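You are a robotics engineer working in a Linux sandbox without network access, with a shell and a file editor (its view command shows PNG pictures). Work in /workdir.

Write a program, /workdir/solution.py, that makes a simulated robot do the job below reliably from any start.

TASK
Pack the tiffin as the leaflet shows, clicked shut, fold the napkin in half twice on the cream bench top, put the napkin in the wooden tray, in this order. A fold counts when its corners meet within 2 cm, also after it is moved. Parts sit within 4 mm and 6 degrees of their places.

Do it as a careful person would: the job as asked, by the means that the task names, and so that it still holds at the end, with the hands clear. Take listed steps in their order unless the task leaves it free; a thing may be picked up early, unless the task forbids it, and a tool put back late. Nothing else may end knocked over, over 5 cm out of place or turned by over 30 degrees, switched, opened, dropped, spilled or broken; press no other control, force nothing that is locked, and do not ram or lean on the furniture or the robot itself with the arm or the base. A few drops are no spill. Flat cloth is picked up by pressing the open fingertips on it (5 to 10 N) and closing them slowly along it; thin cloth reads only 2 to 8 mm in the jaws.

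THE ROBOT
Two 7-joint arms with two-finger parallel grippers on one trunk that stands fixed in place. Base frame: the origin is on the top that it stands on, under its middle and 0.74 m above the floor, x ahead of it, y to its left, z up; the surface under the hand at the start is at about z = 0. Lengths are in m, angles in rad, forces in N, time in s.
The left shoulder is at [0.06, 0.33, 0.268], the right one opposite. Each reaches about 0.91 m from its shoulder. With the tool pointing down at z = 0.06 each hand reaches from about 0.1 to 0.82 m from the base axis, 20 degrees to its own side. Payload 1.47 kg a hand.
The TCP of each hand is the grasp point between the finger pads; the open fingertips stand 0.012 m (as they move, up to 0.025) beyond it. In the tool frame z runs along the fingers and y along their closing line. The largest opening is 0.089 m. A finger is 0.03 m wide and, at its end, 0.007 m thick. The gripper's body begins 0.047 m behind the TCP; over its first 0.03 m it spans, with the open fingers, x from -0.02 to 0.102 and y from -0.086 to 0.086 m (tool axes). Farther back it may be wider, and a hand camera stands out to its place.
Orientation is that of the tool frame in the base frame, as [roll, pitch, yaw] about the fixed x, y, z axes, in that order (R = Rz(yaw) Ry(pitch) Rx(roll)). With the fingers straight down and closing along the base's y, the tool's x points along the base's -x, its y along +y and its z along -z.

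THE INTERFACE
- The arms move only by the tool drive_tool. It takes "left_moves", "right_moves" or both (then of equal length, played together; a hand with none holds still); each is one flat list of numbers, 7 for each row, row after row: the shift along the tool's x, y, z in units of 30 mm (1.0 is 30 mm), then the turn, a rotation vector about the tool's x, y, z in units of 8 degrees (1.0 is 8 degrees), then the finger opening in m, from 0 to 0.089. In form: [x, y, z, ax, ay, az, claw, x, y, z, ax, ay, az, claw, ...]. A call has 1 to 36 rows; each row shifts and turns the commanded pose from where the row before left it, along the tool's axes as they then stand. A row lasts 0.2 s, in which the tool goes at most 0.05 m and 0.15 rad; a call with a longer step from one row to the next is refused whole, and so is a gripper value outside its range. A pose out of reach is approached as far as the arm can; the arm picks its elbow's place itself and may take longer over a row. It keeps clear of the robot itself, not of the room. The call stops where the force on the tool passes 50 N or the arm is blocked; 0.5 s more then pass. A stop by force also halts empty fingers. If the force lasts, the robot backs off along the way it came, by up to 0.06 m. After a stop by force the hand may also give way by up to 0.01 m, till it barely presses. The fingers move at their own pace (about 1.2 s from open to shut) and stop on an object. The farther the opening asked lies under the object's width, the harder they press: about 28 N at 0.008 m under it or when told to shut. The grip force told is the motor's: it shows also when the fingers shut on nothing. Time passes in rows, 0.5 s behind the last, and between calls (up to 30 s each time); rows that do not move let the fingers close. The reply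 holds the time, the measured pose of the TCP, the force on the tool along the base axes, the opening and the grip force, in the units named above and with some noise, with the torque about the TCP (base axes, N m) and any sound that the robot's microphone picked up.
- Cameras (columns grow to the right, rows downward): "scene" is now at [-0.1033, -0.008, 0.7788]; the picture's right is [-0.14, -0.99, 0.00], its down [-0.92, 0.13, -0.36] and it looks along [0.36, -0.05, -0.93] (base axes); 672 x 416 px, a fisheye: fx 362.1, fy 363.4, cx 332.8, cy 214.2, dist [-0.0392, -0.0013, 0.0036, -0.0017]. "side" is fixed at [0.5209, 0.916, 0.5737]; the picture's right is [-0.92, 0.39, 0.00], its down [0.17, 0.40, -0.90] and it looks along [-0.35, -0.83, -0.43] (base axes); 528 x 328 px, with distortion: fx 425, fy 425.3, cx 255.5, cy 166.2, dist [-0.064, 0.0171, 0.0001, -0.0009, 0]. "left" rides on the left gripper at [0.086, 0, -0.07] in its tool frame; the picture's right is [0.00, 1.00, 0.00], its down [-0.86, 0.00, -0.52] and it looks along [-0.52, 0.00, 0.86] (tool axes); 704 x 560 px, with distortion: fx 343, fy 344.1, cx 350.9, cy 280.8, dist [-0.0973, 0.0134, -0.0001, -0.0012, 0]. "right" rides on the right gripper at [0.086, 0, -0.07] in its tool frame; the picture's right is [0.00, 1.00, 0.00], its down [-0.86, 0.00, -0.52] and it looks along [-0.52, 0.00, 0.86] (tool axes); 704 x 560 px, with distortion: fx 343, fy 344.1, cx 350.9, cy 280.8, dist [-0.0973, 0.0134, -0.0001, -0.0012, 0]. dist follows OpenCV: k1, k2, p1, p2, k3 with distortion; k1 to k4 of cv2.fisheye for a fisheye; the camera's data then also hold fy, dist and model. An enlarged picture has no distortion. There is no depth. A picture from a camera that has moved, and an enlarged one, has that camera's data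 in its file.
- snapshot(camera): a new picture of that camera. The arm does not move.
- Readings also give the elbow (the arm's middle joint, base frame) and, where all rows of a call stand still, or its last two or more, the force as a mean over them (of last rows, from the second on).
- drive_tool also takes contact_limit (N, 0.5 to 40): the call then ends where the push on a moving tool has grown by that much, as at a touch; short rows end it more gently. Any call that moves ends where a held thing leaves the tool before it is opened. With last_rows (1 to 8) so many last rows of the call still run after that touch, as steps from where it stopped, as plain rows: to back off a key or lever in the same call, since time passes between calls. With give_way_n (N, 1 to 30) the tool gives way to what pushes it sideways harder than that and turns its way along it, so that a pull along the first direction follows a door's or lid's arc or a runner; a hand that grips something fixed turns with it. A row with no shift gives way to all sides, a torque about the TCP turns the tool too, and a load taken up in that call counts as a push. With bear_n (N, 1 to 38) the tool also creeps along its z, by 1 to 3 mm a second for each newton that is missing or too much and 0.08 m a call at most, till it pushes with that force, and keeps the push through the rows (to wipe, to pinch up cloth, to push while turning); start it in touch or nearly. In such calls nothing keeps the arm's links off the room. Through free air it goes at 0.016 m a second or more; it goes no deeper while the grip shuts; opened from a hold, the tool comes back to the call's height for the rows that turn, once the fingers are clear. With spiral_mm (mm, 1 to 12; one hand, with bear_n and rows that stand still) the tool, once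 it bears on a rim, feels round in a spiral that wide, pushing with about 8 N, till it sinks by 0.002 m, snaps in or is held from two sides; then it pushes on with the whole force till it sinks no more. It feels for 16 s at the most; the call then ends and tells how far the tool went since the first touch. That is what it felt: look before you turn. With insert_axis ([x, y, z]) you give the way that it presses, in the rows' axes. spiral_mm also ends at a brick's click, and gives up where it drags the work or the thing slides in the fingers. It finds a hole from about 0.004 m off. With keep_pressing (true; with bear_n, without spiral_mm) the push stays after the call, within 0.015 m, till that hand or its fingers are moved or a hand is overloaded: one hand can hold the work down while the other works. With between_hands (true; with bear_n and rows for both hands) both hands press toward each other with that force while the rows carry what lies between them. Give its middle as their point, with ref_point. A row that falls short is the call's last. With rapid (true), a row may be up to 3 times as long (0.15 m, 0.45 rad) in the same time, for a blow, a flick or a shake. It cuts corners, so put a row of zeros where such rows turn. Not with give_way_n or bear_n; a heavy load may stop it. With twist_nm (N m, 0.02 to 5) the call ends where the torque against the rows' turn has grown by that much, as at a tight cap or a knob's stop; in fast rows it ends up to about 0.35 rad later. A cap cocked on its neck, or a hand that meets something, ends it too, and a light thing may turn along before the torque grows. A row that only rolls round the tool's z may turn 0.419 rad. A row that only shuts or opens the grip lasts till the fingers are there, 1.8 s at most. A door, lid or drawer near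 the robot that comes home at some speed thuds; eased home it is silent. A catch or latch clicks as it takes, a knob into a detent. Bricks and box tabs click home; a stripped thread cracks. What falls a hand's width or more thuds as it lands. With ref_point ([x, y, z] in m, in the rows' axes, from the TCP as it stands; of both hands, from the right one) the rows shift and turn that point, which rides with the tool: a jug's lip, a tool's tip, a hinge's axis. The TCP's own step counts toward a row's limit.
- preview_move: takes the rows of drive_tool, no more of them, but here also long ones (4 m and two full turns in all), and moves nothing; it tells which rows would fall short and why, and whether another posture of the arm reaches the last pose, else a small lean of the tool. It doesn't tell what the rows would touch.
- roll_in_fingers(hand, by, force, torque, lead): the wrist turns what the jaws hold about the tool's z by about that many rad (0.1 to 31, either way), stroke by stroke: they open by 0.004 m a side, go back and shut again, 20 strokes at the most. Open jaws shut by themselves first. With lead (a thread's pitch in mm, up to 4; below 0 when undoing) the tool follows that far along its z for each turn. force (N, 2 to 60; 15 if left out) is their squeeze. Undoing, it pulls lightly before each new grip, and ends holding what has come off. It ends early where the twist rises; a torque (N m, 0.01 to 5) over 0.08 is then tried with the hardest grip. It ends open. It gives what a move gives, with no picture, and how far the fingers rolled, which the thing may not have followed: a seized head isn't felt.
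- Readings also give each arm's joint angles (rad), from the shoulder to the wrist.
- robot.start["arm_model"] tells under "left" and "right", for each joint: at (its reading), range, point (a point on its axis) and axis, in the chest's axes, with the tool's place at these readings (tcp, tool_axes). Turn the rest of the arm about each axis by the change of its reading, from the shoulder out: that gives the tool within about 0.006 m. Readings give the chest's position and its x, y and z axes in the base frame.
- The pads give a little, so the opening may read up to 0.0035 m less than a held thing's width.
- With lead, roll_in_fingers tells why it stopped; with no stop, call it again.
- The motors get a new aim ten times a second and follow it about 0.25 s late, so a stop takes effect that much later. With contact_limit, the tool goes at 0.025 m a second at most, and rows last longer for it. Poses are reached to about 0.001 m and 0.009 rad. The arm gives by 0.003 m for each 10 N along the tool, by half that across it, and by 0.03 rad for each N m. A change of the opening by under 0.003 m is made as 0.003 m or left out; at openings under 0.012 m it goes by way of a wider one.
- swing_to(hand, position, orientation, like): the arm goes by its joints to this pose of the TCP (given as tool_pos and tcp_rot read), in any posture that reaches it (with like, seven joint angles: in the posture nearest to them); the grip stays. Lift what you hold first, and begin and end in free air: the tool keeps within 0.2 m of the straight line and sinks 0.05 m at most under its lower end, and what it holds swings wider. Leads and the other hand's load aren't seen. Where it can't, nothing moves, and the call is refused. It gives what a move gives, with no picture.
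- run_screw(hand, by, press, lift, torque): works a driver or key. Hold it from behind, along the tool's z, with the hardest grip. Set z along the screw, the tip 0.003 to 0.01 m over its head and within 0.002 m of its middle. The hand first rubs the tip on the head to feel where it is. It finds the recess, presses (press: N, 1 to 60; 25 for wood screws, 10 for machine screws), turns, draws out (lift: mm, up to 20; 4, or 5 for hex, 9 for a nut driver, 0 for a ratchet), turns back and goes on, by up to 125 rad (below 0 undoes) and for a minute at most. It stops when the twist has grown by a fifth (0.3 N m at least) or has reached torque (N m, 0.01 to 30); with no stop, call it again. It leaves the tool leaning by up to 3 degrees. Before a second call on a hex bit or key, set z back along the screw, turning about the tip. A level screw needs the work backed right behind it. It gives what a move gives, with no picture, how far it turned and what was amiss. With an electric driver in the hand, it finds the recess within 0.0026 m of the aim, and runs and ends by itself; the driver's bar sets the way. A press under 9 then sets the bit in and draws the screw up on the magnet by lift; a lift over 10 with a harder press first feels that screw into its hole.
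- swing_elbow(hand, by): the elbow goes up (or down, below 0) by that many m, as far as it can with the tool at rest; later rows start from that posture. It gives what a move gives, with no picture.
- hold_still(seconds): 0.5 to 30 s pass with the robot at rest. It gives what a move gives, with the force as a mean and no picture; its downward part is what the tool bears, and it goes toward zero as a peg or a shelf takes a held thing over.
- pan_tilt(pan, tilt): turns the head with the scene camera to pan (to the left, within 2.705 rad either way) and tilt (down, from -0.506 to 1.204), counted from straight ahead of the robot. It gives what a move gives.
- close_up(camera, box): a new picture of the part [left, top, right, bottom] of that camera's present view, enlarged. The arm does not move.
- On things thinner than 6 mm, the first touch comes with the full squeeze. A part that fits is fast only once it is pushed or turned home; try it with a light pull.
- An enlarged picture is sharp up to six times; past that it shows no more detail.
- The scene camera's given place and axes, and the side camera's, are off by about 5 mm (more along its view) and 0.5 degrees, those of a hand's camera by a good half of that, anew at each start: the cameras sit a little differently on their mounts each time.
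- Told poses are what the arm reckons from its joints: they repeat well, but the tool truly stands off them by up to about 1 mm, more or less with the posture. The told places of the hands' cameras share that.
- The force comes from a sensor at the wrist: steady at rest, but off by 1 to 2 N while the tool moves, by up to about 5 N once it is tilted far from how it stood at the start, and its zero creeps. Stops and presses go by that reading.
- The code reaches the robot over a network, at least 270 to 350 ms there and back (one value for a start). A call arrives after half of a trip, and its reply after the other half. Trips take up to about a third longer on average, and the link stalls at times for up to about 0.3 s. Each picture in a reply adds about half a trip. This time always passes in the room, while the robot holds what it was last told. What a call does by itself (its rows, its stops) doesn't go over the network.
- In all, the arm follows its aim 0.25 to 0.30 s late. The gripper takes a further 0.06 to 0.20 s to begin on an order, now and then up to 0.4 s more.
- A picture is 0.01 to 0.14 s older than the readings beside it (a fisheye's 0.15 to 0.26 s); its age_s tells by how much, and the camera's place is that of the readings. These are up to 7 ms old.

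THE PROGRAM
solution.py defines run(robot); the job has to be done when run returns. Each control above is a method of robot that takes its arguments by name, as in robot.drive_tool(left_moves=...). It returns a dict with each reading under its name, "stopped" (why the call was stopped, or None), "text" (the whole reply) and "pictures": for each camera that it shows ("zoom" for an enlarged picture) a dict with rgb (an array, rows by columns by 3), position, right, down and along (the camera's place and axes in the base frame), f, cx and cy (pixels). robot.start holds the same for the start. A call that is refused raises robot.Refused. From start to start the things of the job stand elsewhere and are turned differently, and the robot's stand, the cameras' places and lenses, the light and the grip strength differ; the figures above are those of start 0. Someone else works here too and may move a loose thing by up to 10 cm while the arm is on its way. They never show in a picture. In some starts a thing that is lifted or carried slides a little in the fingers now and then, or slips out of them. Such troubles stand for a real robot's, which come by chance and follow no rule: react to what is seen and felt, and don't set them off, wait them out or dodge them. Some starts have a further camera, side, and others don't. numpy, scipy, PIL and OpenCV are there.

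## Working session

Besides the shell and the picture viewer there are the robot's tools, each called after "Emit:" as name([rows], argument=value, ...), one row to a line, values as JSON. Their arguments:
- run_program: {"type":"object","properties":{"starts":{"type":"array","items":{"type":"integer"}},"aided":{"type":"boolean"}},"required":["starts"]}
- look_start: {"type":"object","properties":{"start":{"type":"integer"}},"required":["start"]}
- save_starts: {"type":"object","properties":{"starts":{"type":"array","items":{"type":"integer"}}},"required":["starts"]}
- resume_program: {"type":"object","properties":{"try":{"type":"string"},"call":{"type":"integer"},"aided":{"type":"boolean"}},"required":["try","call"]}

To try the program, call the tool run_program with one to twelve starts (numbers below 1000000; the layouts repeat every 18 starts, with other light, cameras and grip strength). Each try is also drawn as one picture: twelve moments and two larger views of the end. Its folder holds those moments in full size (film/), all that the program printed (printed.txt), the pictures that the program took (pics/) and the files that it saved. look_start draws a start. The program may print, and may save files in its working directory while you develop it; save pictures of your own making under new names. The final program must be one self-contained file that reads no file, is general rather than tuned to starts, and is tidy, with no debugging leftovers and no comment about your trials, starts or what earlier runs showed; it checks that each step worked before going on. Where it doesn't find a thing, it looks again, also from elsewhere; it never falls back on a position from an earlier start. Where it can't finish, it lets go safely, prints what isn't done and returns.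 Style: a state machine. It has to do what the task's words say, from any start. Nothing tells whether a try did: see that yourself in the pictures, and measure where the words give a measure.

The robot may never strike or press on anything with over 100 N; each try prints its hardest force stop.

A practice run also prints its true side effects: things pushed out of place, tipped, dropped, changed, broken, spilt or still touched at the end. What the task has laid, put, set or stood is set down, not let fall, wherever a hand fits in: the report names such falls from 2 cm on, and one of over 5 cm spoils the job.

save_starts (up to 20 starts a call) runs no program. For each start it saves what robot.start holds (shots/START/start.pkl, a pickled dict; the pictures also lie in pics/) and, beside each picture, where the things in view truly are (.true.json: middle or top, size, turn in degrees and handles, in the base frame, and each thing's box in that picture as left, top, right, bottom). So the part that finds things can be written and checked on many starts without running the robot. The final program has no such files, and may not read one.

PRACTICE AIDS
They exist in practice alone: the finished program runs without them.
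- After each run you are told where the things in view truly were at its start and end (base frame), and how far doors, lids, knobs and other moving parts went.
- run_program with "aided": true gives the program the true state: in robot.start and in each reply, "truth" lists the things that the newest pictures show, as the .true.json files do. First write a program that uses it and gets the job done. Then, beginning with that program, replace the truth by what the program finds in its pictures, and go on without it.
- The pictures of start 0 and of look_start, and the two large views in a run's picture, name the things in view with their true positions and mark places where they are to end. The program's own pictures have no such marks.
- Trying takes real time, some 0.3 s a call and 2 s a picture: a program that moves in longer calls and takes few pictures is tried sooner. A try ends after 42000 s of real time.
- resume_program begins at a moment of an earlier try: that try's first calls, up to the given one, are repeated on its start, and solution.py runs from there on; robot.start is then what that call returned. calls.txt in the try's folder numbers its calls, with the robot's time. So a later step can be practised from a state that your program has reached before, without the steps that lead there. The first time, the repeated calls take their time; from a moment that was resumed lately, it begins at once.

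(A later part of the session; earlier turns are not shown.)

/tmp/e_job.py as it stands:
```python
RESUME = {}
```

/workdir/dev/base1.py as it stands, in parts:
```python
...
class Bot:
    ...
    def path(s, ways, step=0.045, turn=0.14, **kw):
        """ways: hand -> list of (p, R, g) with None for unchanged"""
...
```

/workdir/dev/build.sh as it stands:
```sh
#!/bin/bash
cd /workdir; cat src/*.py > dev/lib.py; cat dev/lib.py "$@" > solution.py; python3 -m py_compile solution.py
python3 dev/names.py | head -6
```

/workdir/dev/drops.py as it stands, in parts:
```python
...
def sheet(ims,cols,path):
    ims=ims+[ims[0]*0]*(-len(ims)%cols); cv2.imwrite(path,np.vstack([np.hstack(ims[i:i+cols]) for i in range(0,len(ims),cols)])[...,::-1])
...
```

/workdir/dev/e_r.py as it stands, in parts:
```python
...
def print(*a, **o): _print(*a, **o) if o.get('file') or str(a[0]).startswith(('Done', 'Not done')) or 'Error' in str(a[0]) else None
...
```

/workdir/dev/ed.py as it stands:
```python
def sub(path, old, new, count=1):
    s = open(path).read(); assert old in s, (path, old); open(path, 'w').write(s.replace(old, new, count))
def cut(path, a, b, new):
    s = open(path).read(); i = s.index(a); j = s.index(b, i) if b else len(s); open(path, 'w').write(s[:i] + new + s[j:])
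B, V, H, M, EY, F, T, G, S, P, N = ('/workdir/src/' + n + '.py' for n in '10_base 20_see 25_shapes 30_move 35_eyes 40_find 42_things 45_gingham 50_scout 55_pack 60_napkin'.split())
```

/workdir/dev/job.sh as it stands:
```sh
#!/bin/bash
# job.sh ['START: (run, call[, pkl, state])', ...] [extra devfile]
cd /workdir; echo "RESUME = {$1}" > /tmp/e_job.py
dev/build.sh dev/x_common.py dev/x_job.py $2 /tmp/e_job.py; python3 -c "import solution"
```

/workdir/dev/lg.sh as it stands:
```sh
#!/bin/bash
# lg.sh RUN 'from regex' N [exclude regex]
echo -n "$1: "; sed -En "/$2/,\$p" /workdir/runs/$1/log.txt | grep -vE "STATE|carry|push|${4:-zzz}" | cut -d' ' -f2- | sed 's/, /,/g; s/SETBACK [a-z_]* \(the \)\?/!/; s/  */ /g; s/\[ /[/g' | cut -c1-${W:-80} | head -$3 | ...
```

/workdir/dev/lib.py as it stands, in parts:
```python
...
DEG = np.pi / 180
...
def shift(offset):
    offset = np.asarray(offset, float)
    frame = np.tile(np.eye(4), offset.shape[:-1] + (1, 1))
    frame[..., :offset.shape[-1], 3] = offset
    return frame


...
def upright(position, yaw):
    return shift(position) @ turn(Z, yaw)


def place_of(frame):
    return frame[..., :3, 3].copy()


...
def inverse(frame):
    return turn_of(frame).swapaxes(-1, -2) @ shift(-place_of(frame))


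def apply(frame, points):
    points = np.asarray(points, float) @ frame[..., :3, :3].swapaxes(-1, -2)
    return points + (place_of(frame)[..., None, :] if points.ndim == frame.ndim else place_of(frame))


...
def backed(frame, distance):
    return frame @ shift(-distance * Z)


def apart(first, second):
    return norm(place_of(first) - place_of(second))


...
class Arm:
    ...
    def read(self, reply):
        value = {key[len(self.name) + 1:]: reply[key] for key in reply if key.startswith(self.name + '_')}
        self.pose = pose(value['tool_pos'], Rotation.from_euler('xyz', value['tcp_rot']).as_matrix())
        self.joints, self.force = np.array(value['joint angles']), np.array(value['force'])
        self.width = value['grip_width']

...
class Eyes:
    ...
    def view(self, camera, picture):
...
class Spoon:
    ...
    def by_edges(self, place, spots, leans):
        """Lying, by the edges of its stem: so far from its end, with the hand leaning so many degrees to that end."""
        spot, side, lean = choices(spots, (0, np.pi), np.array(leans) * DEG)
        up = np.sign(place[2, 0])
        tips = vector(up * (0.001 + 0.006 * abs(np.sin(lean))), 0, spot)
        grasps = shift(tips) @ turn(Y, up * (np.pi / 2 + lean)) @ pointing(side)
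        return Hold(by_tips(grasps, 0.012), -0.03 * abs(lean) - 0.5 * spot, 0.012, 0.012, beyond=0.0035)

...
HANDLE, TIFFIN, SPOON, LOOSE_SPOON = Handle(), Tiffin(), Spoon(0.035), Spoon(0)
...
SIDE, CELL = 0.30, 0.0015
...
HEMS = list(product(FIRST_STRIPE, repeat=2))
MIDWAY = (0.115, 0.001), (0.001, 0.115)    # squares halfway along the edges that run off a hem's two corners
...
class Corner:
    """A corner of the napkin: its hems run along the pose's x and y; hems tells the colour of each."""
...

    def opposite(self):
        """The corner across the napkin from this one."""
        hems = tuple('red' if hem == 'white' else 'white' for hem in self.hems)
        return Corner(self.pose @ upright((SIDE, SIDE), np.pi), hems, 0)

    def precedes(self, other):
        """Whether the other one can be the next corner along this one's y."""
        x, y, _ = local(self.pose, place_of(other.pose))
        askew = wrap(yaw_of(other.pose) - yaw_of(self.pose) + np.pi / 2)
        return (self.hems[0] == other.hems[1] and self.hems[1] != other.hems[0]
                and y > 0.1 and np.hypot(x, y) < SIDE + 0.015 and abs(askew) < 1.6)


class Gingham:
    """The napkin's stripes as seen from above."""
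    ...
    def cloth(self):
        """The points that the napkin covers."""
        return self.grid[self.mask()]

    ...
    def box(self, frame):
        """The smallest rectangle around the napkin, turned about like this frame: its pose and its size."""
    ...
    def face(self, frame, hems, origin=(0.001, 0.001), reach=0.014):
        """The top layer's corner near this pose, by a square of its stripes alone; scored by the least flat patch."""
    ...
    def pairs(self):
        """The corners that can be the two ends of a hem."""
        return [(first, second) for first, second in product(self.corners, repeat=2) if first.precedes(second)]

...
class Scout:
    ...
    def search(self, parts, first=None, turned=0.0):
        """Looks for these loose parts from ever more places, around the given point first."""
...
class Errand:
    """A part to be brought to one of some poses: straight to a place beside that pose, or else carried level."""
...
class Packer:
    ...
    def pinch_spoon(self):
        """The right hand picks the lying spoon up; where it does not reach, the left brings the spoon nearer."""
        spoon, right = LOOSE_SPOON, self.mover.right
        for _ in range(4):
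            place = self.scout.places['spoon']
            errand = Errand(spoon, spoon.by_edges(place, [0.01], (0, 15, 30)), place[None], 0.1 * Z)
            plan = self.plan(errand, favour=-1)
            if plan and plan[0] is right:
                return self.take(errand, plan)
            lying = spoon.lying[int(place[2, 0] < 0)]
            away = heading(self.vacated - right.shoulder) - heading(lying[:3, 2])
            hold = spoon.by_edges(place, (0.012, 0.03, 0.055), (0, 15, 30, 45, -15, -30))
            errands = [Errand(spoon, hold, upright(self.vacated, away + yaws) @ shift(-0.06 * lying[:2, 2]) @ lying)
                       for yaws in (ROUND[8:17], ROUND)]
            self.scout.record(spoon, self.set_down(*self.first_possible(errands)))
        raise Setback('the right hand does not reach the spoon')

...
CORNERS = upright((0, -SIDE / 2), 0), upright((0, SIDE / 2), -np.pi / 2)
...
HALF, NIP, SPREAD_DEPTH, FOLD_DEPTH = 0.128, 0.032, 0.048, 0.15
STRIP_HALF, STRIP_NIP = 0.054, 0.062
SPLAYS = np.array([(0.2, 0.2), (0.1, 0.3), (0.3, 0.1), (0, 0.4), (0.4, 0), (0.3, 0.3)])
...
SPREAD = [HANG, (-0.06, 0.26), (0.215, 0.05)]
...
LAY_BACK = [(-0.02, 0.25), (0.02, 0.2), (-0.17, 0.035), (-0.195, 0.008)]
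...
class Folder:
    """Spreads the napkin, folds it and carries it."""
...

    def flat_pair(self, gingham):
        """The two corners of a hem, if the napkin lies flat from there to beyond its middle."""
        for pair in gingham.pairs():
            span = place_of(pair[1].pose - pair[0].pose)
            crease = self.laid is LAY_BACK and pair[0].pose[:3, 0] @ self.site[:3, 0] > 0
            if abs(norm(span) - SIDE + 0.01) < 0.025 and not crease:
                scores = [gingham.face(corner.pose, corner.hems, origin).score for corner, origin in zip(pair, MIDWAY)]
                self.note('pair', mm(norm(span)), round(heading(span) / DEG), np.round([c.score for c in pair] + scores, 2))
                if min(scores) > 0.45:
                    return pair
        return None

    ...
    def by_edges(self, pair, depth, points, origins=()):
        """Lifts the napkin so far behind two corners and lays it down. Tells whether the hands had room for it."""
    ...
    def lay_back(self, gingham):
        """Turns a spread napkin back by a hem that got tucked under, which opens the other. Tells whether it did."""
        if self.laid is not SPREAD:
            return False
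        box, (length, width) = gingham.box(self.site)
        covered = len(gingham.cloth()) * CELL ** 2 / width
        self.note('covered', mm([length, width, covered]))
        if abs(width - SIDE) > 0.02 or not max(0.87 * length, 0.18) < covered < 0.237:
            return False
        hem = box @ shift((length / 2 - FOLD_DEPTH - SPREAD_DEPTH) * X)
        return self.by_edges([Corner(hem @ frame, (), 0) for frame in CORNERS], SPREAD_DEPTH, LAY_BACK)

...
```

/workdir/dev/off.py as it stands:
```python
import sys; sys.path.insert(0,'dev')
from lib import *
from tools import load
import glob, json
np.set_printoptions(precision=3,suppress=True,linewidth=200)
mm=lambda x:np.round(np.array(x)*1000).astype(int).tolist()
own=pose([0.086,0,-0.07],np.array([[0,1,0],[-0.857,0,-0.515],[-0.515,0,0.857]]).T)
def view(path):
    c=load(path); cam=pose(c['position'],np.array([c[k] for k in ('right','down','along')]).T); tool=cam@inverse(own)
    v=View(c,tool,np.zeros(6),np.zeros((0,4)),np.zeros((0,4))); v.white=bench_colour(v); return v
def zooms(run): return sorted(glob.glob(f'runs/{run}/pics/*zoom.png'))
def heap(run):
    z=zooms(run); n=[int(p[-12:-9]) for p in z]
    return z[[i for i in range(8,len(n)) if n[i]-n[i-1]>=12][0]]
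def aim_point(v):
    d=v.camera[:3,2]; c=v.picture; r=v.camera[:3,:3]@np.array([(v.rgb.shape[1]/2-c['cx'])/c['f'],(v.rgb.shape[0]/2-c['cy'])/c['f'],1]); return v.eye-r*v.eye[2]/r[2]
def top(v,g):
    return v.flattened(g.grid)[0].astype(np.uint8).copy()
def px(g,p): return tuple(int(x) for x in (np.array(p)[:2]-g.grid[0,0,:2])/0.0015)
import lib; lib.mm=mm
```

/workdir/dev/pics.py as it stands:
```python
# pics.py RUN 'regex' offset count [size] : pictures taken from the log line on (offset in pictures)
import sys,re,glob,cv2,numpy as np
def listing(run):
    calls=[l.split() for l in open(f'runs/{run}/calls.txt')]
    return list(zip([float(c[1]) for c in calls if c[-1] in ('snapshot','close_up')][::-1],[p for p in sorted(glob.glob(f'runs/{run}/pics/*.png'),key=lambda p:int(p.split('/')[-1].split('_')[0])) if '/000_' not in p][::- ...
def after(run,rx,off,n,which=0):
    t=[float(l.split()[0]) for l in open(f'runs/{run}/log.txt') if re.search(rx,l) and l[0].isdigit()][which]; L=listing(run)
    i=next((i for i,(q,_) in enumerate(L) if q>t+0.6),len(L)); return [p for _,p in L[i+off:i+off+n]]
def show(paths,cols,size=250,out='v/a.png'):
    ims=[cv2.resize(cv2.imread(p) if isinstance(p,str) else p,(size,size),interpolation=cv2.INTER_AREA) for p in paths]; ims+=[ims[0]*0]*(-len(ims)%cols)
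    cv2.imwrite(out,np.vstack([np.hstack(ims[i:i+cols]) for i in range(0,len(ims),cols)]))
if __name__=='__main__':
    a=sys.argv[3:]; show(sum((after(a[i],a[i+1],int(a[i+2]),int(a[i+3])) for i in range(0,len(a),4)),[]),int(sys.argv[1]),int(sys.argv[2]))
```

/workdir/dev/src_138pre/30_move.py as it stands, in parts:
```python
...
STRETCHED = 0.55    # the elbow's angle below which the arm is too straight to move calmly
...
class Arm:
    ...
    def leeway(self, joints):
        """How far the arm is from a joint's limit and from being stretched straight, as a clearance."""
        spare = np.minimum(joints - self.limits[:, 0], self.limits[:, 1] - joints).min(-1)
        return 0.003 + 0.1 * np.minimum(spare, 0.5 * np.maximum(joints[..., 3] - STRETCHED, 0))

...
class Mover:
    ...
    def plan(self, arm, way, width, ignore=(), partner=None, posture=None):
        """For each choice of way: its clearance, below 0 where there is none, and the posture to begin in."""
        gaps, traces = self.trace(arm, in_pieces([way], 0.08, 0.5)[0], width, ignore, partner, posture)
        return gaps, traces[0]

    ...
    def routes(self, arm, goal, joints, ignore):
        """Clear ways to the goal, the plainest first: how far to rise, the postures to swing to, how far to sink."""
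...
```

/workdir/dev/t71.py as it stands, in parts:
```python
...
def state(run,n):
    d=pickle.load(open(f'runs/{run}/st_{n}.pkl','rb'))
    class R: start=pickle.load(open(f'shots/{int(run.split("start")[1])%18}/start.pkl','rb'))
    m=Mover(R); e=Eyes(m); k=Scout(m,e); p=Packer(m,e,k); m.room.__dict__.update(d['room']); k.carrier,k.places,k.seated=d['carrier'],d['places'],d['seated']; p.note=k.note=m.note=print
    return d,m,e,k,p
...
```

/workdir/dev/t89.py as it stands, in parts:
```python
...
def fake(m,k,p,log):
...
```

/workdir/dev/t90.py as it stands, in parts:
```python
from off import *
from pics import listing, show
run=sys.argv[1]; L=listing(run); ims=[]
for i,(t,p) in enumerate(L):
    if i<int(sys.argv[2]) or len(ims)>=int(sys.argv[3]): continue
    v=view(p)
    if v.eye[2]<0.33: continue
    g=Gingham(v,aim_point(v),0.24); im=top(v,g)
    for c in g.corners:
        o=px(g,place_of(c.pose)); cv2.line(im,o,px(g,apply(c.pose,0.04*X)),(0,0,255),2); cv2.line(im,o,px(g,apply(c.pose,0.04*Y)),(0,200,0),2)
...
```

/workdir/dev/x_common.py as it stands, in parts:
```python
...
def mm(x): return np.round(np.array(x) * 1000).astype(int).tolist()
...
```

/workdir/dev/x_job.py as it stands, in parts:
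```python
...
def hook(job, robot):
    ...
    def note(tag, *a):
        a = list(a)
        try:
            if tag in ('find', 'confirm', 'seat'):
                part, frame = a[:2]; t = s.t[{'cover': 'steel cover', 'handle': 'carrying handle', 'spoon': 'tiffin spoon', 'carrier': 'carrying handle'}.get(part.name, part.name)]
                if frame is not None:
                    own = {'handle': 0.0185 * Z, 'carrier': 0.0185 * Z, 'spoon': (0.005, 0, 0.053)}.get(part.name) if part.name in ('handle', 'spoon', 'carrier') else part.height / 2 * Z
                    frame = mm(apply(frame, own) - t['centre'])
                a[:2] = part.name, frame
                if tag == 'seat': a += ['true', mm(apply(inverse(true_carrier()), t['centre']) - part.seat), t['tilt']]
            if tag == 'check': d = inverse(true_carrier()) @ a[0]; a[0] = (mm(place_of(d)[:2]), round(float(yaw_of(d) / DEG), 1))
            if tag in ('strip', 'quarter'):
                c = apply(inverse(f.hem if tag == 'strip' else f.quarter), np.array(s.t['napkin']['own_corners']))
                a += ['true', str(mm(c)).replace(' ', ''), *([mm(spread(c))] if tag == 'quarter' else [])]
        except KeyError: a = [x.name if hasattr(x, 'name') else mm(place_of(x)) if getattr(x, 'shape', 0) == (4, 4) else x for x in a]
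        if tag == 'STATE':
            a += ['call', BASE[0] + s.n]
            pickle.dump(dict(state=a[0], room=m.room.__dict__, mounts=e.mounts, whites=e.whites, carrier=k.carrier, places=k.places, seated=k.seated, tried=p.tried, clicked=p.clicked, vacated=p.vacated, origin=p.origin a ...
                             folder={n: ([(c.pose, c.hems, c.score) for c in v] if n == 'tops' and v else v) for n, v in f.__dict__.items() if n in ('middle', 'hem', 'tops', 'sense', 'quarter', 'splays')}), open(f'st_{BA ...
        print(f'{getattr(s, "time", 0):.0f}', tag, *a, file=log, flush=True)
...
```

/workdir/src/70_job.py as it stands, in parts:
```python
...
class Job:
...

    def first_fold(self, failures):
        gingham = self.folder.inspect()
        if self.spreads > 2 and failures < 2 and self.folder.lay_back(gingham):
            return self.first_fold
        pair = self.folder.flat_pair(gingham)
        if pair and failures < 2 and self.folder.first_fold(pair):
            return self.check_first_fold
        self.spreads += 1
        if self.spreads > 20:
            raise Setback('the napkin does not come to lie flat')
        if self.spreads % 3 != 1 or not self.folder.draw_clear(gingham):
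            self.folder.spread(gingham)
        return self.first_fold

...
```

```bash
cd /workdir && sed -n '/^class Spoon/,/^class Tiffin/p' src/42_things.py | head -90; sed -n '/    def hunt/,/    def confirm/p' src/50_scout.py | head -90
```

```text
class Spoon:
    """The origin is the end of the stem; z runs to the bowl and x into its dome."""
    hidden: float    # how much of the stem a slot hides
    name, seat, base, is_lid, clicks, nests = 'spoon', SLOT + 0.004 * Z, None, False, False, False
    spread = 0.005, 0.005, 0.0003, 0.01, 0.01, 0.2
    loose = tilted = 0.003, 0.003, 0.001, 0.05, 0.05, 0.05
    symmetry, beside = np.array([np.pi]), vector(-0.04, 0, 0.044)
    middle, radius, wall, top = BOWL, BOWL_SIZE[1], 'steel', 'steel'
    balls = np.vstack([balls_at(np.outer(np.arange(0.006, 0.08, 0.01), Z), 0.006), [*BOWL, radius]])
    lying = shift(0.0011 * Z) @ turn(Y, np.array([-90, 84]) * DEG)
    attitudes = np.vstack(turn(Z, np.arange(0, 360, 6)[:, None] * DEG) @ turn(Y, np.array([-105, -88, 84, 102]) * DEG))

    def tubes(self, frame):
        return [tube(apply(frame, BOWL) + 0.014 * Z, 0.014)]

    def shape(self, eye):
        rise, angles = np.arange(0.078, self.hidden, -0.003), np.linspace(0, 2 * np.pi, 33)
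        ray = unit((eye - BOWL) / BOWL_SIZE)
        aside = unit(np.cross(ray, Z))
        contour = BOWL_SIZE * (np.outer(np.cos(angles), aside) + np.outer(np.sin(angles), np.cross(ray, aside)))
        dome = lines(BOWL + contour, np.gradient(contour, axis=0))[contour[:, 0] > 0]
        rim = BOWL_SIZE * vector(0, np.cos(angles), np.sin(angles))
        rim = lines(BOWL + rim, np.gradient(rim, axis=0))[(eye[0] < 0) | (rim @ ray > 0)]
        stem = [lines(vector(-0.0011 * side * np.sign(eye[0] * eye[1]), side * (0.0065 - 0.019 * rise), rise), Z)
                for side in (1, -1)]
        end = lines(vector(0, np.linspace(-0.004, 0.004, 7)), Y, 2.0 * (not self.hidden))
        return np.vstack([dome, rim, *stem, end])

    def patches(self, eye):
        return [(BOWL + 0.004 * np.array([X, X + Y, X - Y, X + Z, X - Z]), 'steel')]

    def settled(self, frame, views, room):
        """A lying pose that was fitted freely, not rolled, and with the dome up unless it has room under the rim."""
        bowl, axis = apply(frame, BOWL), frame[:3, 2]
        up = frame[2, 0] > 0 or bowl[2] < room.on_ground(bowl)[2] + 0.006
        return upright(place_of(frame), heading(axis)) @ turn(Y, np.arccos(axis[2])) @ turn(Z, np.pi * up)

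    def by_edges(self, place, spots, leans):
        """Lying, by the edges of its stem: so far from its end, with the hand leaning so many degrees to that end."""
        spot, side, lean = choices(spots, (0, np.pi), np.array(leans) * DEG)
        up = np.sign(place[2, 0])
        tips = vector(up * (0.001 + 0.006 * abs(np.sin(lean))), 0, spot)
        grasps = shift(tips) @ turn(Y, up * (np.pi / 2 + lean)) @ pointing(side)
        return Hold(by_tips(grasps, 0.012), -0.03 * abs(lean) - 0.5 * spot, 0.012, 0.012, beyond=0.0035)

    def hold(self):
        """By the flats of its stem, from the side."""
        yaw, pitch = choices((np.pi / 2, -np.pi / 2), np.array([55, 45, 65]) * DEG)
        grasps = shift(0.057 * Z) @ pointing(yaw, pitch) @ shift(0.009 * Z)
        return Hold(by_tips(grasps, 0), -0.01 * abs(pitch - 55 * DEG), 0.002, 0.016)


def tin(colour, top, level):
    return Part(colour + ' tin', TIN_RADIUS, 0.04, colour, top, (0.005 + level * TIN_PITCH) * Z,
                vector(0, 0.0405, 0.025), 0.006)


HANDLE, TIFFIN, SPOON, LOOSE_SPOON = Handle(), Tiffin(), Spoon(0.035), Spoon(0)
PARTS = [tin('yellow', 'yellow', 0), tin('green', 'pale', 1), tin('red', 'pale', 2),
         Part('salt pot', 0.018, 0.036, 'blue', 'pale', SALT_RING + 0.004 * Z, 0.02 * Z, 0.036),
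         Part('pickle pot', 0.018, 0.025, 'pale', 'red', 0.081 * Z, 0.011 * Z, 0.0345, 'red tin'),
         Part('salt lid', 0.021, 0.013, 'blue', 'blue', SALT_RING + 0.031 * Z, 0.003 * Z, 0.0416, 'salt pot'),
         Part('pickle lid', 0.021, 0.013, 'orange', 'orange', 0.097 * Z, 0.003 * Z, 0.0416, 'pickle pot'),
         Part('cover', TIN_RADIUS, 0.026, 'pale', 'pale', 0.113 * Z, 0.016 * Z, 0.0192), HANDLE, SPOON]
NAMED = {part.name: part for part in PARTS}
    def hunt(self, part, first):
        """Looks for a lost part that may lie anyhow, from afar and then closely; around the given point first."""
        board, carrier = place_of(self.room.board), place_of(self.carrier)
        for point in first, board, carrier, board * [0.4, 1, 1], carrier * [0.4, 1, 1], board + 0.2 * Y:
            yaws, size = ROUND[5::7], max(0.07, norm(part.middle))
            for reach, count, enough, *manner in (0.2, 8, 0.4, 0.4, 18 * DEG), (0.02, 2, 0.58, 0.25, 35 * DEG):
                views = [self.eyes.look_at(self.mover.left, point, reach + size, *manner, yaw) for yaw in yaws]
                sighting, merit = find_tumbled(views, part, self.room, point - reach, point + reach, count)
                self.note('find', part, sighting.pose, round(float(merit), 2), round(np.arccos(min(sighting.pose[2, 2], 1)) / DEG))
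                if merit < enough:
                    break
                point = apply(sighting.pose, part.middle)
                yaws = heading(point - carrier) + np.array([-80, 0, 80]) * DEG
            else:
                return self.record(part, part.settled(sighting.pose, views, self.room))
        raise Setback(f'the {part.name} is not to be seen')

    def picture_of(self, arm, part, frame):
        balls = moved_balls(frame, part.balls)
        middle = balls[:, :3].mean(0)
        return self.eyes.close_up(arm.name, middle, (norm(balls[:, :3] - middle) + balls[:, 3]).max() + 0.02)

    def confirm(self, arm, part):
```

```bash
cd /workdir && sed -n '280,335p;405,460p' src/30_move.py; sed -n '/def look_at/,$p' src/35_eyes.py; grep STATE runs/138_start202/log.txt | tail -11 | head -4; tail -12 runs/138_start202/calls.txt | tr '\n' ';'
```

```text
    def gap(self, arm, joints, width, ignore, partner):
        """The least clearance of the arm in these postures; its hand may come closer than its links."""
        column, upper, fore, knuckles, hand = arm.balls(joints, width)
        links, wide = joined(upper, fore), joined(knuckles, hand)
        return np.min([self.room.gap(hand, ignore), self.room.gap(links) - 0.01,
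                       ball_gap(wide, joined(column, upper)) - 0.02, ball_gap(wide, MAST) - 0.012,
                       ball_gap(links, MAST) - 0.015, ball_gap(fore, column) + 0.01,
                       ball_gap(joined(column, links, wide), partner) - 0.02], axis=0)

    def trace(self, arm, way, width, ignore=(), partner=None, posture=None):
        """Follows a way whose poses are rows of choices. Gives each choice's clearance and joint angles."""
        way = np.array([goals if goals.ndim == 3 else goals[None] for goals in way])
        partner = self.other(arm).body() if partner is None else partner
        partner = np.broadcast_to(partner, way.shape[:2] + partner.shape[-2:])
        best, traces = np.full(way.shape[1], -1.0), np.zeros(way.shape[:2] + (7,))
        cramped = (norm(apply(way, -0.2 * Z)[..., :2] - arm.shoulder[:2]) < 0.25).any(0)
        for swing, twist in POSTURES[:5 if posture is None else 1]:
            gaps, joints = np.where((best < 0.015) & (cramped | (not twist)), 1.0, -1.0), np.zeros_like(traces)
            joints[-1] = arm.seeds(way[0], swing, twist) if posture is None else posture
            for i, goals in enumerate(way):
                live = gaps > np.maximum(best, 0)
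                if not live.any():
                    break
                joints[i, live], reached = arm.solve(goals[live], joints[i - 1, live])
                found = np.where(reached, self.gap(arm, joints[i, live], width, ignore, partner[i, live]), -1)
                gaps[live] = np.min([gaps[live], found, arm.leeway(joints[i, live])], axis=0)
            better = gaps > np.where(best > 0, best + 0.003 + 0.005 * abs(twist), 0)
            best[better], traces[:, better] = gaps[better], joints[:, better]
        return best, traces

    def plan(self, arm, way, width, ignore=(), partner=None, posture=None):
        """For each choice of way: its clearance, below 0 where there is none, and the posture to begin in."""
        gaps, traces = self.trace(arm, in_pieces([way], 0.08, 0.5)[0], width, ignore, partner, posture)
        return gaps, traces[0]

    def plan_both(self, ways, width, ignore=()):
        """The same for both arms moving side by side."""
        left_way, right_way = map(np.array, in_pieces(ways, 0.1, 0.6))
        gaps, left = self.trace(self.left, left_way, width, ignore, NOBODY)
        live, right = gaps > 0, np.zeros_like(left)
        both, right[:, live] = self.trace(self.right, right_way[:, live], width, ignore,
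                                          self.left.body(left[:, live], width))
        gaps[live] = np.minimum(gaps[live], both)
        return gaps, np.stack([left[0], right[0]], 1)

    def choose(self, way, width, merits, ignore=(), clearance=0.0, favour=0.05):
        """The arm that can go this way while the other rests, its best choice and the posture to begin in."""
        plans = [self.plan(arm, way, width, ignore, other.body(self.resting[other], OPEN))
                 for arm, other in zip(self.arms, self.arms[::-1])]
        gaps, postures = map(np.array, zip(*plans))
        if not (gaps > clearance).any():
            return None
        merits = merits + np.minimum(gaps - clearance, 0.015) - 0.003 * abs(postures[..., 4]) + [[favour], [0]]
        which, best = divmod(np.where(gaps > clearance, merits, -np.inf).argmax(), gaps.shape[1])
        return self.arms[which], best, postures[which, best]

    def swing(self, arm, goal, joints, splits=2):
        """Moves by the joints; if that is refused, in halves or at last by rows. Tells whether it got there."""
        angles = Rotation.from_matrix(goal[:3, :3]).as_euler('xyz')
        try:
            reply = self.call('swing_to', hand=arm.name, position=goal[:3, 3].tolist(),
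                              orientation=angles.tolist(), like=joints.tolist())
        except Setback:
            halves = np.linspace(arm.joints, joints, 3)[1:]
            goals = arm.chain(halves[0])[0], goal
            if splits:
                return all(self.swing(arm, *stop, splits - 1) for stop in zip(goals, halves))
            return abs(joints - arm.joints).max() < 0.5 and not self.go(arm, *goals)
        missed = apart(arm.pose, goal) > 0.01
        arm.aim = arm.pose if missed or reply['stopped'] else goal
        self.judge(reply['stopped'], missed)
        return True

    def swing_stops(self, arm, postures, margin, ignore):
        """Postures that split a swing through these into pieces that keep near their lines; None if not clear."""
        legs = [np.linspace(first, last, int(abs(last - first).max() / 0.07) + 3)
                for first, last in zip(postures, postures[1:])]
        way = np.vstack(legs)
        hand, ramp = arm.balls(way, arm.opening)[-1], 0.002 * np.arange(len(way)) - 0.004
        sunk = hand - SAG * np.sin(np.linspace(0, np.pi, len(way)))[:, None, None] * [0, 0, 1, 0]
        gaps = np.min([self.gap(arm, way, arm.opening, ignore, self.other(arm).body()), self.room.gap(sunk, ignore),
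                       hand[..., 2].min(1) - 0.055], axis=0)
        ends = np.minimum(gaps[[0, -1]], 0)
        tight = (gaps < np.minimum(np.minimum(ends[0] + ramp, ends[1] + ramp[::-1]), margin))[1:-1].any()
        if tight or way[:, 3].min() < STRETCHED or hand[..., 2].max() > HEADROOM:
            return None
        stops = []
        for leg in legs:
            tools = place_of(arm.chain(leg)[0])
            bulge = norm(np.cross(tools - tools[0], unit(tools[-1] - tools[0]))).max()
            sag = min(tools[0, 2], tools[-1, 2]) - tools[:, 2].min()
            stops += list(np.linspace(leg[0], leg[-1], int(max(bulge / 0.12, sag / 0.03)) + 2)[1:])
        return stops

    def routes(self, arm, goal, joints, ignore):
        """Clear ways to the goal, the plainest first: how far to rise, the postures to swing to, how far to sink."""
        heights, partner = np.array([0, 0.05, 0.1, 0.16, 0.24]), self.other(arm).body()
        ends = []
        for frame, posture in ((arm.pose, arm.joints), (goal, joints)):
            postures, reached = arm.solve(raised(frame, heights), np.tile(posture, (5, 1)))
            clear = reached & (self.gap(arm, postures, arm.opening, ignore, partner) > -0.005) | (heights == 0)
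            ends.append(list(zip(heights, postures[np.logical_and.accumulate(clear)])))
        pairs = sorted(product(*ends), key=lambda pair: pair[0][0] + pair[1][0])
        detours = np.random.default_rng(0).normal(size=(40, 7)) * np.linspace(0.15, 0.7, 40)[:, None]
        for margin, asides, some in ((0.02, [None], pairs[:6]), (0.008, [None], pairs), (0.008, detours, pairs[::4]),
                                     (0.002, [None], pairs)):
            for aside, ((rise, first), (drop, last)) in product(asides, some):
                vias = [] if aside is None else [np.clip((first + last) / 2 + aside, *arm.limits.T)]
                stops = self.swing_stops(arm, [first, *vias, last], margin, ignore)
                if stops:
                    yield rise, stops, drop

    def look_at(self, arm, point, radius, *manner, **more):
        self.aim(arm, point, *manner, **more)
        return self.close_up(arm.name, point, radius)
978 STATE park call 472
1015 STATE pack call 488
1043 STATE pack call 504
1086 STATE pack call 518
507 1048.4 s swing_to;508 1048.8 s close_up;509 1051.9 s swing_to;510 1052.3 s close_up;511 1070.0 s swing_to;512 1070.3 s close_up;513 1072.0 s drive_tool;514 1076.2 s swing_to;515 1076.7 s close_up;516 1079.0 s swing_to;517 1079.3 s close_up;518 1086.2 s swing_to;
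```

```bash
cd /workdir && dev/job.sh; cat > /tmp/t.py <<'E'
import sys; sys.path.insert(0,'dev')
from t89 import *
d,m,e,k,p=state('138_start202',518); log=[]; fake(m,k,p,log); p.vacated=d['vacated']
print([(mm(place_of(a)),o) for a,o in d['aims']], m.resting[m.right])
for a,(q,o) in zip(m.arms,d['aims']): a.opening=a.width=o
place=k.places['spoon']; er=Errand(LOOSE_SPOON,LOOSE_SPOON.by_edges(place,[0.01],(0,15,30)),place[None],0.1*Z); arm,g,post=p.plan(er,favour=-1); print(arm.name,post)
goal=backed(place@g,0.08); print(mm(place_of(goal)),goal[:3,2])
print(next(m.routes(arm,goal,post,()),None),STRETCHED, arm.leeway(post[None]))
E
python3 /tmp/t.py; grep -n "STRETCHED" src/*.py; sed -n '230,235p' src/30_move.py
```

```text
[([420, 440, 560], 0.016900000000000002), ([420, -335, 560], 0.0889)] [-0.608 -0.643  0.283  1.785  0.335  1.472 -0.284]
right [ 1.217  1.248  0.292  0.396 -0.308  1.576  2.703]
[274, 340, 117] [ 0.014 -0.072 -0.997]
None 0.55 [0.003]
src/30_move.py:9:STRETCHED = 0.55    # the elbow's angle below which the arm is too straight to move calmly
src/30_move.py:233:        return 0.003 + 0.1 * np.minimum(spare, 0.5 * np.maximum(joints[..., 3] - STRETCHED, 0))
src/30_move.py:433:        if tight or way[:, 3].min() < STRETCHED or hand[..., 2].max() > HEADROOM:
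    def leeway(self, joints):
        """How far the arm is from a joint's limit and from being stretched straight, as a clearance."""
        spare = np.minimum(joints - self.limits[:, 0], self.limits[:, 1] - joints).min(-1)
        return 0.003 + 0.1 * np.minimum(spare, 0.5 * np.maximum(joints[..., 3] - STRETCHED, 0))

    def balls(self, joints, width):
```

```bash
cd /workdir && python3 dev/pics.py 4 370 138_start207 'plan right -57' 0 2 138_start207 'plan right 126' 0 2 138_start207 'plan right -55' 0 2 138_start207 'plan right 127' 0 2; for s in 210 215; do W=110 dev/lg.sh 138_start$s 'DROP spoon' 34 'skim|find'; done
```

```text
138_start210: DROP spoon row 2/5 from 58 to [305,278,14] foot 9 tilt 90 hand [305,330,122]|!it slipped out of the fingers|plan right 122 [0.9 0.9 0.6 1.1 -0.4 1.2 -0.7]|confirm spoon [-1,-1,1] (0.9,1.0)|confirm spoon [0,-1,1] (0.91,1.0)|grip 0.0122 [-1.5 0.2 -3.2] [-2. -1.7 3.6]|pass 22 [-45. 45. -60.]|plan left 23 [1.1 -0.7 0.1 2.7 2.7 -0.4 -1.4]|held [-1.1 3.5 0.3] [2.1 -5.7 -0.9] 0.6|confirm spoon [1,1,1]|grip 0.0026 [0.2 0.1 0.1] [0.5 0.8 -1.1]|held [1.3 -2.4 -1.5] [-2.3 -2.2 -0.3] 0.7|confirm spoon [0,0,1]|swing_to was refused: it found no way there; nothing moved [194,-33,173] [0.61 -0.33 0.34 2.63 0.99 0.87 0.73]|check ([1,-1],0.3) 0.54|check ([1,-1],0.3) 0.56 [-0. -0.4 0. ]|touch [-1.5 2.3 34.2] [1.1 3. -0.7] 76 1.2|swept [1.7 -0.6 29. ] [-0.7 5.1 -0.5]|upright [2.1 -0.2 28.7] [-0.6 2.9 -1.6]|in [0.9 -0.1 3.8] [-2.7 2.1 -1.5]|check ([0,0],0.6) 0.58|seat spoon [3,0,-2] (0.87,1.0) ([3,1,0],1) true [-5,0,53] 2|PACKED spoon|room -2 45 1|slide right [-52,19,0] 0|slid to [1,-1,-1] [0.9 0.3 3.8] [325,-122,0]|site [290,72] -90 (1,-1)|lean 0.0 0.0 0.0|sight 0.83 [1,-2]|sight 0.78 [-1,-1]|w [0.0019,0.0019]|hang 0.134|pair 295 0 [0.83 0.88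 0.84 0.89]|site [305,-228] -80 (1,-1)|
138_start215: DROP spoon row 0/5 from 61 to [287,738,5] foot 0 tilt 90 hand [216,600,124]|!it slipped out of the fingers|plan left -71 [-0.6 0.3 -0.6 2.1 0.2 0.8 -2.5]|confirm spoon [1,0,0] (0.73,1.0)|confirm spoon [1,-1,0] (0.74,1.0)|grip 0.012 [-0.1 0.1 -2.3] [0.4 -0.4 3.2]|held [-0.1 -0.4 0.3] [1.1 -0.9 0.5] 0.9|down [0,0,1]|plan right 19 [1.2 0.8 0. 1.3 0. 1.1 0.8]|confirm spoon [0,1,1] (0.86,1.0)|confirm spoon [0,1,1] (0.84,1.0)|grip 0.012 [-0.3 -0.2 -3.1] [0. 1. 3.]|pass 22 [-90. 60. 60.]|plan left -164 [0. 0. -0.2 2.7 -1.9 -1.2 -0.6]|held [-0.3 0.1 -0.4] [-0. 0.1 1.8] 0.68|confirm spoon [0,-1,1]|grip 0.0024 [0.1 0.7 0.2] [0.3 -0.1 0.5]|held [0.7 0.5 -0.1] [0.2 -0.9 0.3] 0.64|confirm spoon [0,0,1]|swing_to was refused: it found no way there; nothing moved [448,664,358] [-0.96 -0.39 0.14 2.51 -0.83 0.01 -1.|check ([-1,0],-0.1) 0.6|check ([-1,-1],-0.1) 0.64 [-0.6 0.3 0. ]|touch [-1.9 -2.6 34.8] [0.5 -0.4 0.7] 74 2.9|swept [1.2 0.3 27.2] [-1.2 -2. 1.1]|upright [1.3 1.2 26.7] [-2.5 0.2 -0.2]|in [0.9 1.3 2.7] [-2.9 -0.3 1. ]|check ([-1,-1],-0.3) 0.59|seat spoon [3,1,-1] (0.9,1.0) ([2,0,0],0) true [-5,-1,53] 2|PACKED spoon|room 5 50 1|slide left [-38,14,0] 0|slid to [0,0,-2] [0.5 0. 5. ] [282,125,0]|pair 266 -40 [0.86 0.86 0.03 -0.18]|site [275,233] -90 (-1,-1)|
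```

View /workdir/v/a.png

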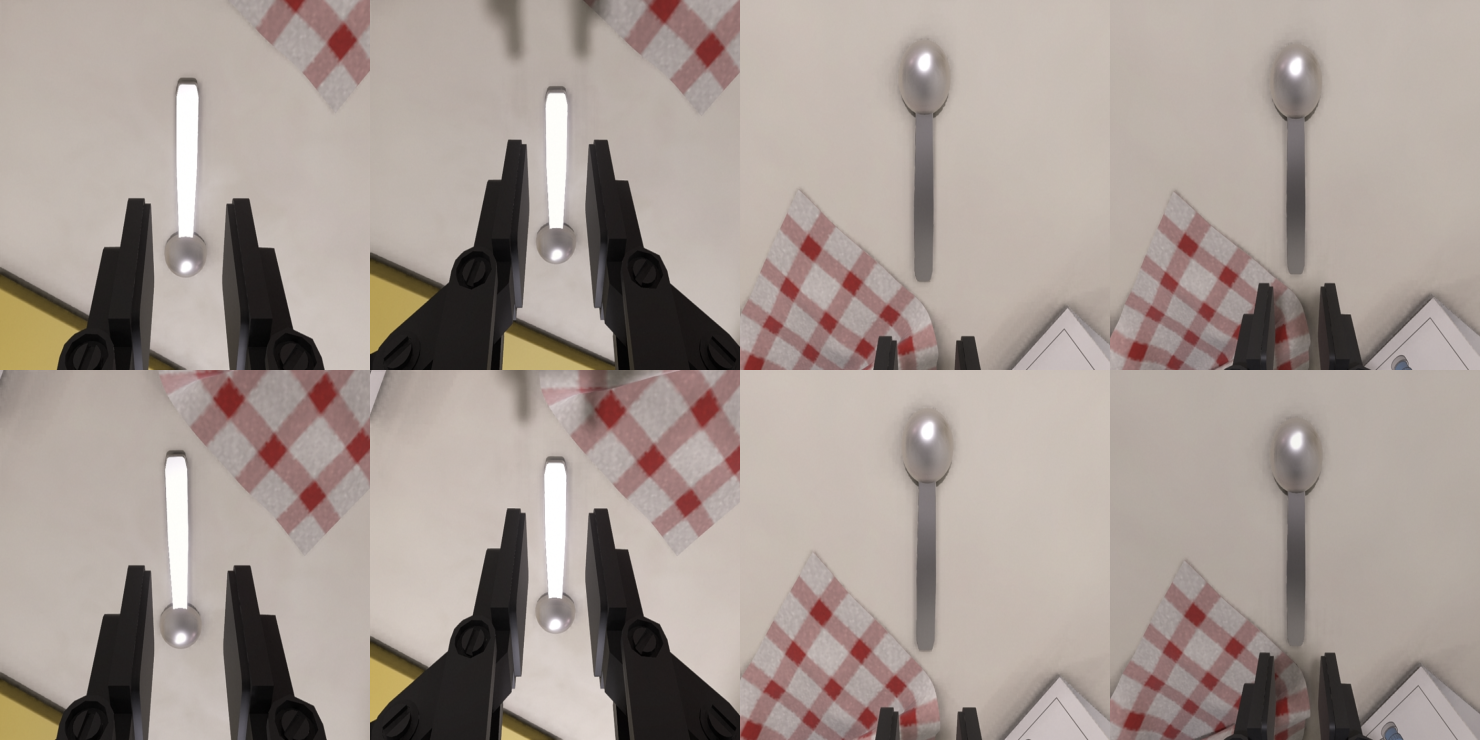

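```bash
cd /workdir && cat > /tmp/e1.py <<'E'
from ed import *
J='/workdir/src/70_job.py'
sub(M,"""        return gaps, traces[0]

    def plan_both""","""        return np.where((traces[0, :, 3] > STRETCHED) | (posture is not None), gaps, -1), traces[0]

    def plan_both""")
sub(P,"shift(-0.06 * lying[:2, 2])","shift(-0.04 * lying[:2, 2])")
cut(G,"    def opposite(self):","    def precedes",'''    def following(self):
        """The next corner along this one's y, were the napkin flat."""
        side = 'red' if self.hems[1] == 'white' else 'white'
        return Corner(self.pose @ upright((0, SIDE), -np.pi / 2), (side, self.hems[0]), 0)

    def opposite(self):
        return self.following().following()

''')
cut(N,"    def flat_pair(self, gingham):","            span = ",'''    def sheet(self, gingham):
        """The trailing edge and the length of a napkin that has been spread to its full width; else a length of 0."""
        if self.laid is not SPREAD:
            return None, 0
        box, (length, width) = gingham.box(self.site)
        filled = len(gingham.cloth()) * CELL ** 2 / width
        self.note('covered', mm([length, width, filled]))
        return box @ shift((length / 2 - filled) * X), filled * (abs(width - SIDE) < 0.02 and filled > 0.87 * length)

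    def flat_pair(self, gingham):
        """The two corners of a hem, if the napkin lies flat from there to beyond its middle; one may be turned in."""
        pairs, (hem, length) = gingham.pairs(), self.sheet(gingham)
        for corner, index in product(gingham.corners, (0, 1)):
            if length > FULL_SHEET and apart(corner.pose, hem @ CORNERS[index]) < 0.018:
                first = replace(corner.opposite().following() if index else corner, pose=hem @ CORNERS[0])
                pairs.append((first, first.following()))
        for pair in pairs:
''')
cut(N,"""        if self.laid is not SPREAD:
            return False""","    def first_fold",'''        hem, length = self.sheet(gingham)
        return 0.18 < length <= FULL_SHEET and self.by_edges([Corner(hem @ frame, (), 0) for frame in CORNERS],
                                                             length - FOLD_DEPTH, LAY_BACK)

''')
sub(N,"STRIP_HALF, STRIP_NIP = ","FULL_SHEET = SIDE - SPREAD_DEPTH - 0.014\nSTRIP_HALF, STRIP_NIP = ")
sub(N,"Corner(hem @ frame, (), 0)","Corner(hem @ frame, HEMS[0], 0)")
E
PYTHONPATH=dev python3 /tmp/e1.py; sed -i "s/if n in ('middle', 'hem',/if n in ('site', 'middle', 'hem',/" dev/x_job.py; dev/job.sh; grep -E 'STATE first_fold| site ' runs/138_start214/log.txt | head -5; cat > /tmp/t.py <<'E'
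import sys; sys.path.insert(0,'dev')
from t71 import *
from pics import listing
L=listing('138_start214'); f=Folder.__new__(Folder); f.note=print; f.laid=SPREAD; f.site=upright((0.3,0.1),-80*DEG)
v=view(L[24][1]); g=Gingham(v,aim_point(v),0.27); p=f.flat_pair(g)
for c,o in zip(p,MIDWAY): s=g.face(c.pose,c.hems,o); print(c.hems, mm(apply(inverse(c.pose)@s.pose,(*o,0))[:2]-o))
E
python3 /tmp/t.py
```

```text
161 STATE first_fold call 66
190 STATE first_fold call 77
192 site [305, 168] -100 (-1, -1)
264 STATE first_fold call 98
268 site [305, 168] -100 (-1, -1)
covered [250, 298, 238]
pair 300 -9 [0.   0.   0.84 0.85]
('red', 'white') [1, -1]
('red', 'red') [3, -10]
```

```bash
cd /workdir && cat > /tmp/e1.py <<'E'
from ed import *
sub(N,"box @ shift((length / 2 - filled) * X), filled","box @ shift(-filled / 2 * X), filled")
sub(N,"SPREAD_DEPTH - 0.014\n","SPREAD_DEPTH - 0.017\n")
E
PYTHONPATH=dev python3 /tmp/e1.py; cat > /tmp/x.py <<'E'

_revive = revive
def revive(job, path):
    s = _revive(job, path); job.folder.site, job.folder.laid = upright((0.305, 0.168), -100 * DEG), SPREAD; job.waiting = []; job.spreads = 19
    return s
E
dev/job.sh "214: (138, 98)" /tmp/x.py
```

```text
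(no output)
```

Emit:
resume_program(try="138_start214", call=98, aided=true)

```text
start 214: the program ran to its end; ended at 552 s after 101 calls; force stops 0; side effects: none; picture: runs/139_start214/film.png
truly, at the start (base frame, m): tiffin carrier middle [0.352, 0.184, 0.077], turned -24.0 degrees; yellow tin middle [0.467, 0.535, 0.029], turned -90.0 degrees; green tin middle [0.467, 0.415, 0.029], turned -90.0 degrees; red tin middle [0.35, 0.535, 0.029], turned -90.0 degrees; pickle pot middle [0.276, 0.585, 0.022], turned 1.0 degrees; steel cover middle [0.35, 0.415, 0.022], turned -90.0 degrees; tiffin spoon middle [0.209, 0.57, 0.066], turned -90.0 degrees; salt pot middle [0.26, 0.508, 0.027], turned -90.0 degrees; pickle lid middle [0.225, 0.435, 0.016], turned -177.0 degrees; carrying handle middle [0.158, 0.536, 0.012], turned 72.0 degrees; salt lid middle [0.26, 0.377, 0.016], turned 90.0 degrees; napkin middle [0.355, 0.02, 0.015], its own corners [[0.338, -0.032, 0.001], [0.256, 0.022, 0.03], [0.313, 0.16, 0.013], [0.473, 0.014, 0.001]], 39% lying open; cream bench top top [0.332, 0.125, 0.0], turned 90.0 degrees; napkin tray top [0.32, -0.253, 0.005], turned -92.0 degrees; leaflet middle [0.578, 0.036, 0.133], turned -92.0 degrees; red tape gun middle [0.241, 0.939, 0.029], turned 10.0 degrees
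truly, at the end (base frame, m): tiffin carrier middle [0.396, 0.718, 0.077], turned -37.0 degrees; yellow tin middle [0.467, 0.535, 0.029], turned -90.0 degrees; green tin middle [0.467, 0.415, 0.029], turned -90.0 degrees; red tin middle [0.35, 0.535, 0.029], turned -90.0 degrees; pickle pot middle [0.276, 0.585, 0.022], turned 1.0 degrees; steel cover middle [0.35, 0.415, 0.022], turned -90.0 degrees; tiffin spoon middle [0.209, 0.57, 0.066], turned -90.0 degrees; salt pot middle [0.26, 0.508, 0.027], turned -90.0 degrees; pickle lid middle [0.225, 0.435, 0.016], turned -177.0 degrees; carrying handle middle [0.158, 0.536, 0.012], turned 72.0 degrees; salt lid middle [0.26, 0.377, 0.016], turned 90.0 degrees; napkin middle [0.321, -0.252, 0.008], its own corners [[0.252, -0.182, 0.017], [0.251, -0.179, 0.006], [0.248, -0.178, 0.007], [0.251, -0.176, 0.012]], 25% lying open; cream bench top top [0.332, 0.125, 0.0], turned 90.0 degrees; napkin tray top [0.32, -0.253, 0.005], turned -92.0 degrees
Done.
```

```bash
cd /workdir && grep -E 'covered|pair|strip|quarter|hang|SETBACK' runs/139_start214/log.txt | cut -c1-200; python3 dev/t90.py 139_start214 0 5
```

```text
270 covered [248, 295, 236]
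270 covered [248, 295, 236]
270 pair 300 -9 [0.   0.   0.85 0.86]
347 hang 0.1331
365 strip [153, 307] 301 across [-2, -1] along [7, -3] [0.81 0.88] true [[5,-155,1],[7,148,1],[0,152,2],[0,-149,2]]
446 quarter [154, 151] beyond [1, 1] top [153, 149] 0.82 [254, 18] true [[-78,-68,12],[-77,-70,1],[-79,-76,2],[-84,-71,7]] 13
488 quarter [155, 150] beyond [5, 3] top [150, 147] 0.84 [277, 21] true [[-72,-69,13],[-69,-72,1],[-72,-77,2],[-76,-71,7]] 13
520 quarter [157, 151] beyond [5, 1] top [152, 150] 0.86 [318, -281] true [[-70,-75,17],[-73,-76,6],[-75,-80,7],[-76,-76,12]] 12
549 quarter [155, 151] beyond [5, 1] top [150, 151] 0.85 [325, -256] true [[-73,-74,17],[-76,-75,6],[-77,-78,7],[-79,-75,12]] 11
```

View /workdir/v/a.png

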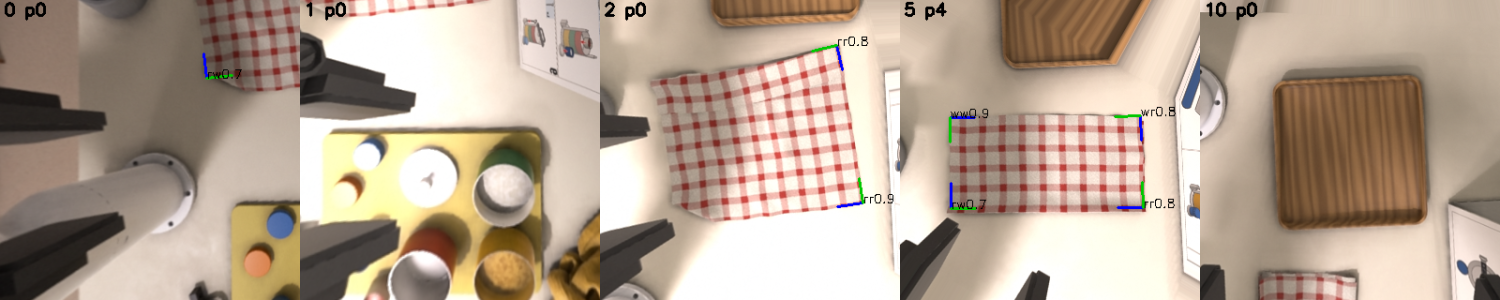

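```bash
cd /workdir && cat > /tmp/t.py <<'E'
import sys,re; sys.path.insert(0,'dev')
from t71 import *
from pics import listing
out=[]
for f in sorted(sum((glob.glob(f'runs/{r}_start*/log.txt') for r in (125,126,127,130,138)),[])):
    run=f.split('/')[1]; ls=open(f).read().split('\n')
    h=[i for i,l in enumerate(ls) if ' hang ' in l]
    if len(h)<2: continue
    t=float(ls[h[0]].split()[0]); site=[l for l in ls[:h[0]] if re.search(r' site \[.*\(',l)][-1]; yaw=int(site.split('] ')[1].split()[0])
    t2=float(next(l for l in ls[h[0]:] if ' pair ' in l or 'rough' in l).split()[0])
    p=[p for q,p in listing(run) if t<q<t2+0.6][-1]; v=view(p); g=Gingham(v,aim_point(v),0.27); box,(l,w)=g.box(upright((0,0),yaw*DEG))
    out.append((*mm([l,w,len(g.cloth())*CELL**2/w]),))
print(sorted(out))
E
python3 /tmp/t.py
```

```text
Traceback (most recent call last):
  File "/tmp/t.py", line 11, in <module>
    p=[p for q,p in listing(run) if t<q<t2+0.6][-1]; v=view(p); g=Gingham(v,aim_point(v),0.27); box,(l,w)=g.box(upright((0,0),yaw*DEG))
      ~~~~~~~~~~~~~~~~~~~~~~~~~~~~~~~~~~~~~~~~~^^^^
IndexError: list index out of range
```

```bash
cd /workdir && sed -i 's/(125,126,127,130,138)/(126,127,130,138)/' /tmp/t.py; python3 /tmp/t.py
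```

```text
Traceback (most recent call last):
  File "/tmp/t.py", line 11, in <module>
    p=[p for q,p in listing(run) if t<q<t2+0.6][-1]; v=view(p); g=Gingham(v,aim_point(v),0.27); box,(l,w)=g.box(upright((0,0),yaw*DEG))
      ~~~~~~~~~~~~~~~~~~~~~~~~~~~~~~~~~~~~~~~~~^^^^
IndexError: list index out of range
```

```bash
cd /workdir && sed -i 's/    p=\[p for q,p in listing(run) if t<q<t2+0.6\]\[-1\]; /    p=[p for q,p in listing(run) if t<q<t2+0.6]\n    if not p: print("none",run,end=" "); continue\n    p=p[-1]; /; s/(126,127,130,138)/(125,126,127,130,138)/' /tmp/t.py; python3 /tmp/t.py; df -h /workdir | tail -1
```

```text
none 125_start36 none 125_start38 none 125_start39 none 125_start41 none 125_start42 none 125_start43 none 125_start44 none 125_start46 none 125_start47 none 125_start49 none 125_start51 none 125_start53 none 126_start54 none 126_start57 none 126_start59 none 126_start61 none 126_start66 none 126_start69 none 126_start71 none 127_start64 none 127_start67 none 127_start68 none 127_start72 none 127_start73 none 127_start74 none 127_start78 none 127_start80 none 127_start88 none 130_start90 none 130_start99 none 138_start211 none 138_start214 [(203, 286, 143), (247, 296, 244), (248, 294, 245), (249, 295, 247), (249, 297, 246), (249, 298, 248), (249, 305, 242), (251, 297, 247), (251, 299, 248), (252, 299, 250), (252, 300, 247), (252, 300, 249), (253, 301, 250), (254, 302, 251), (254, 306, 250)]
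/dev/vda        252G  9.2G   73G  12% /
```

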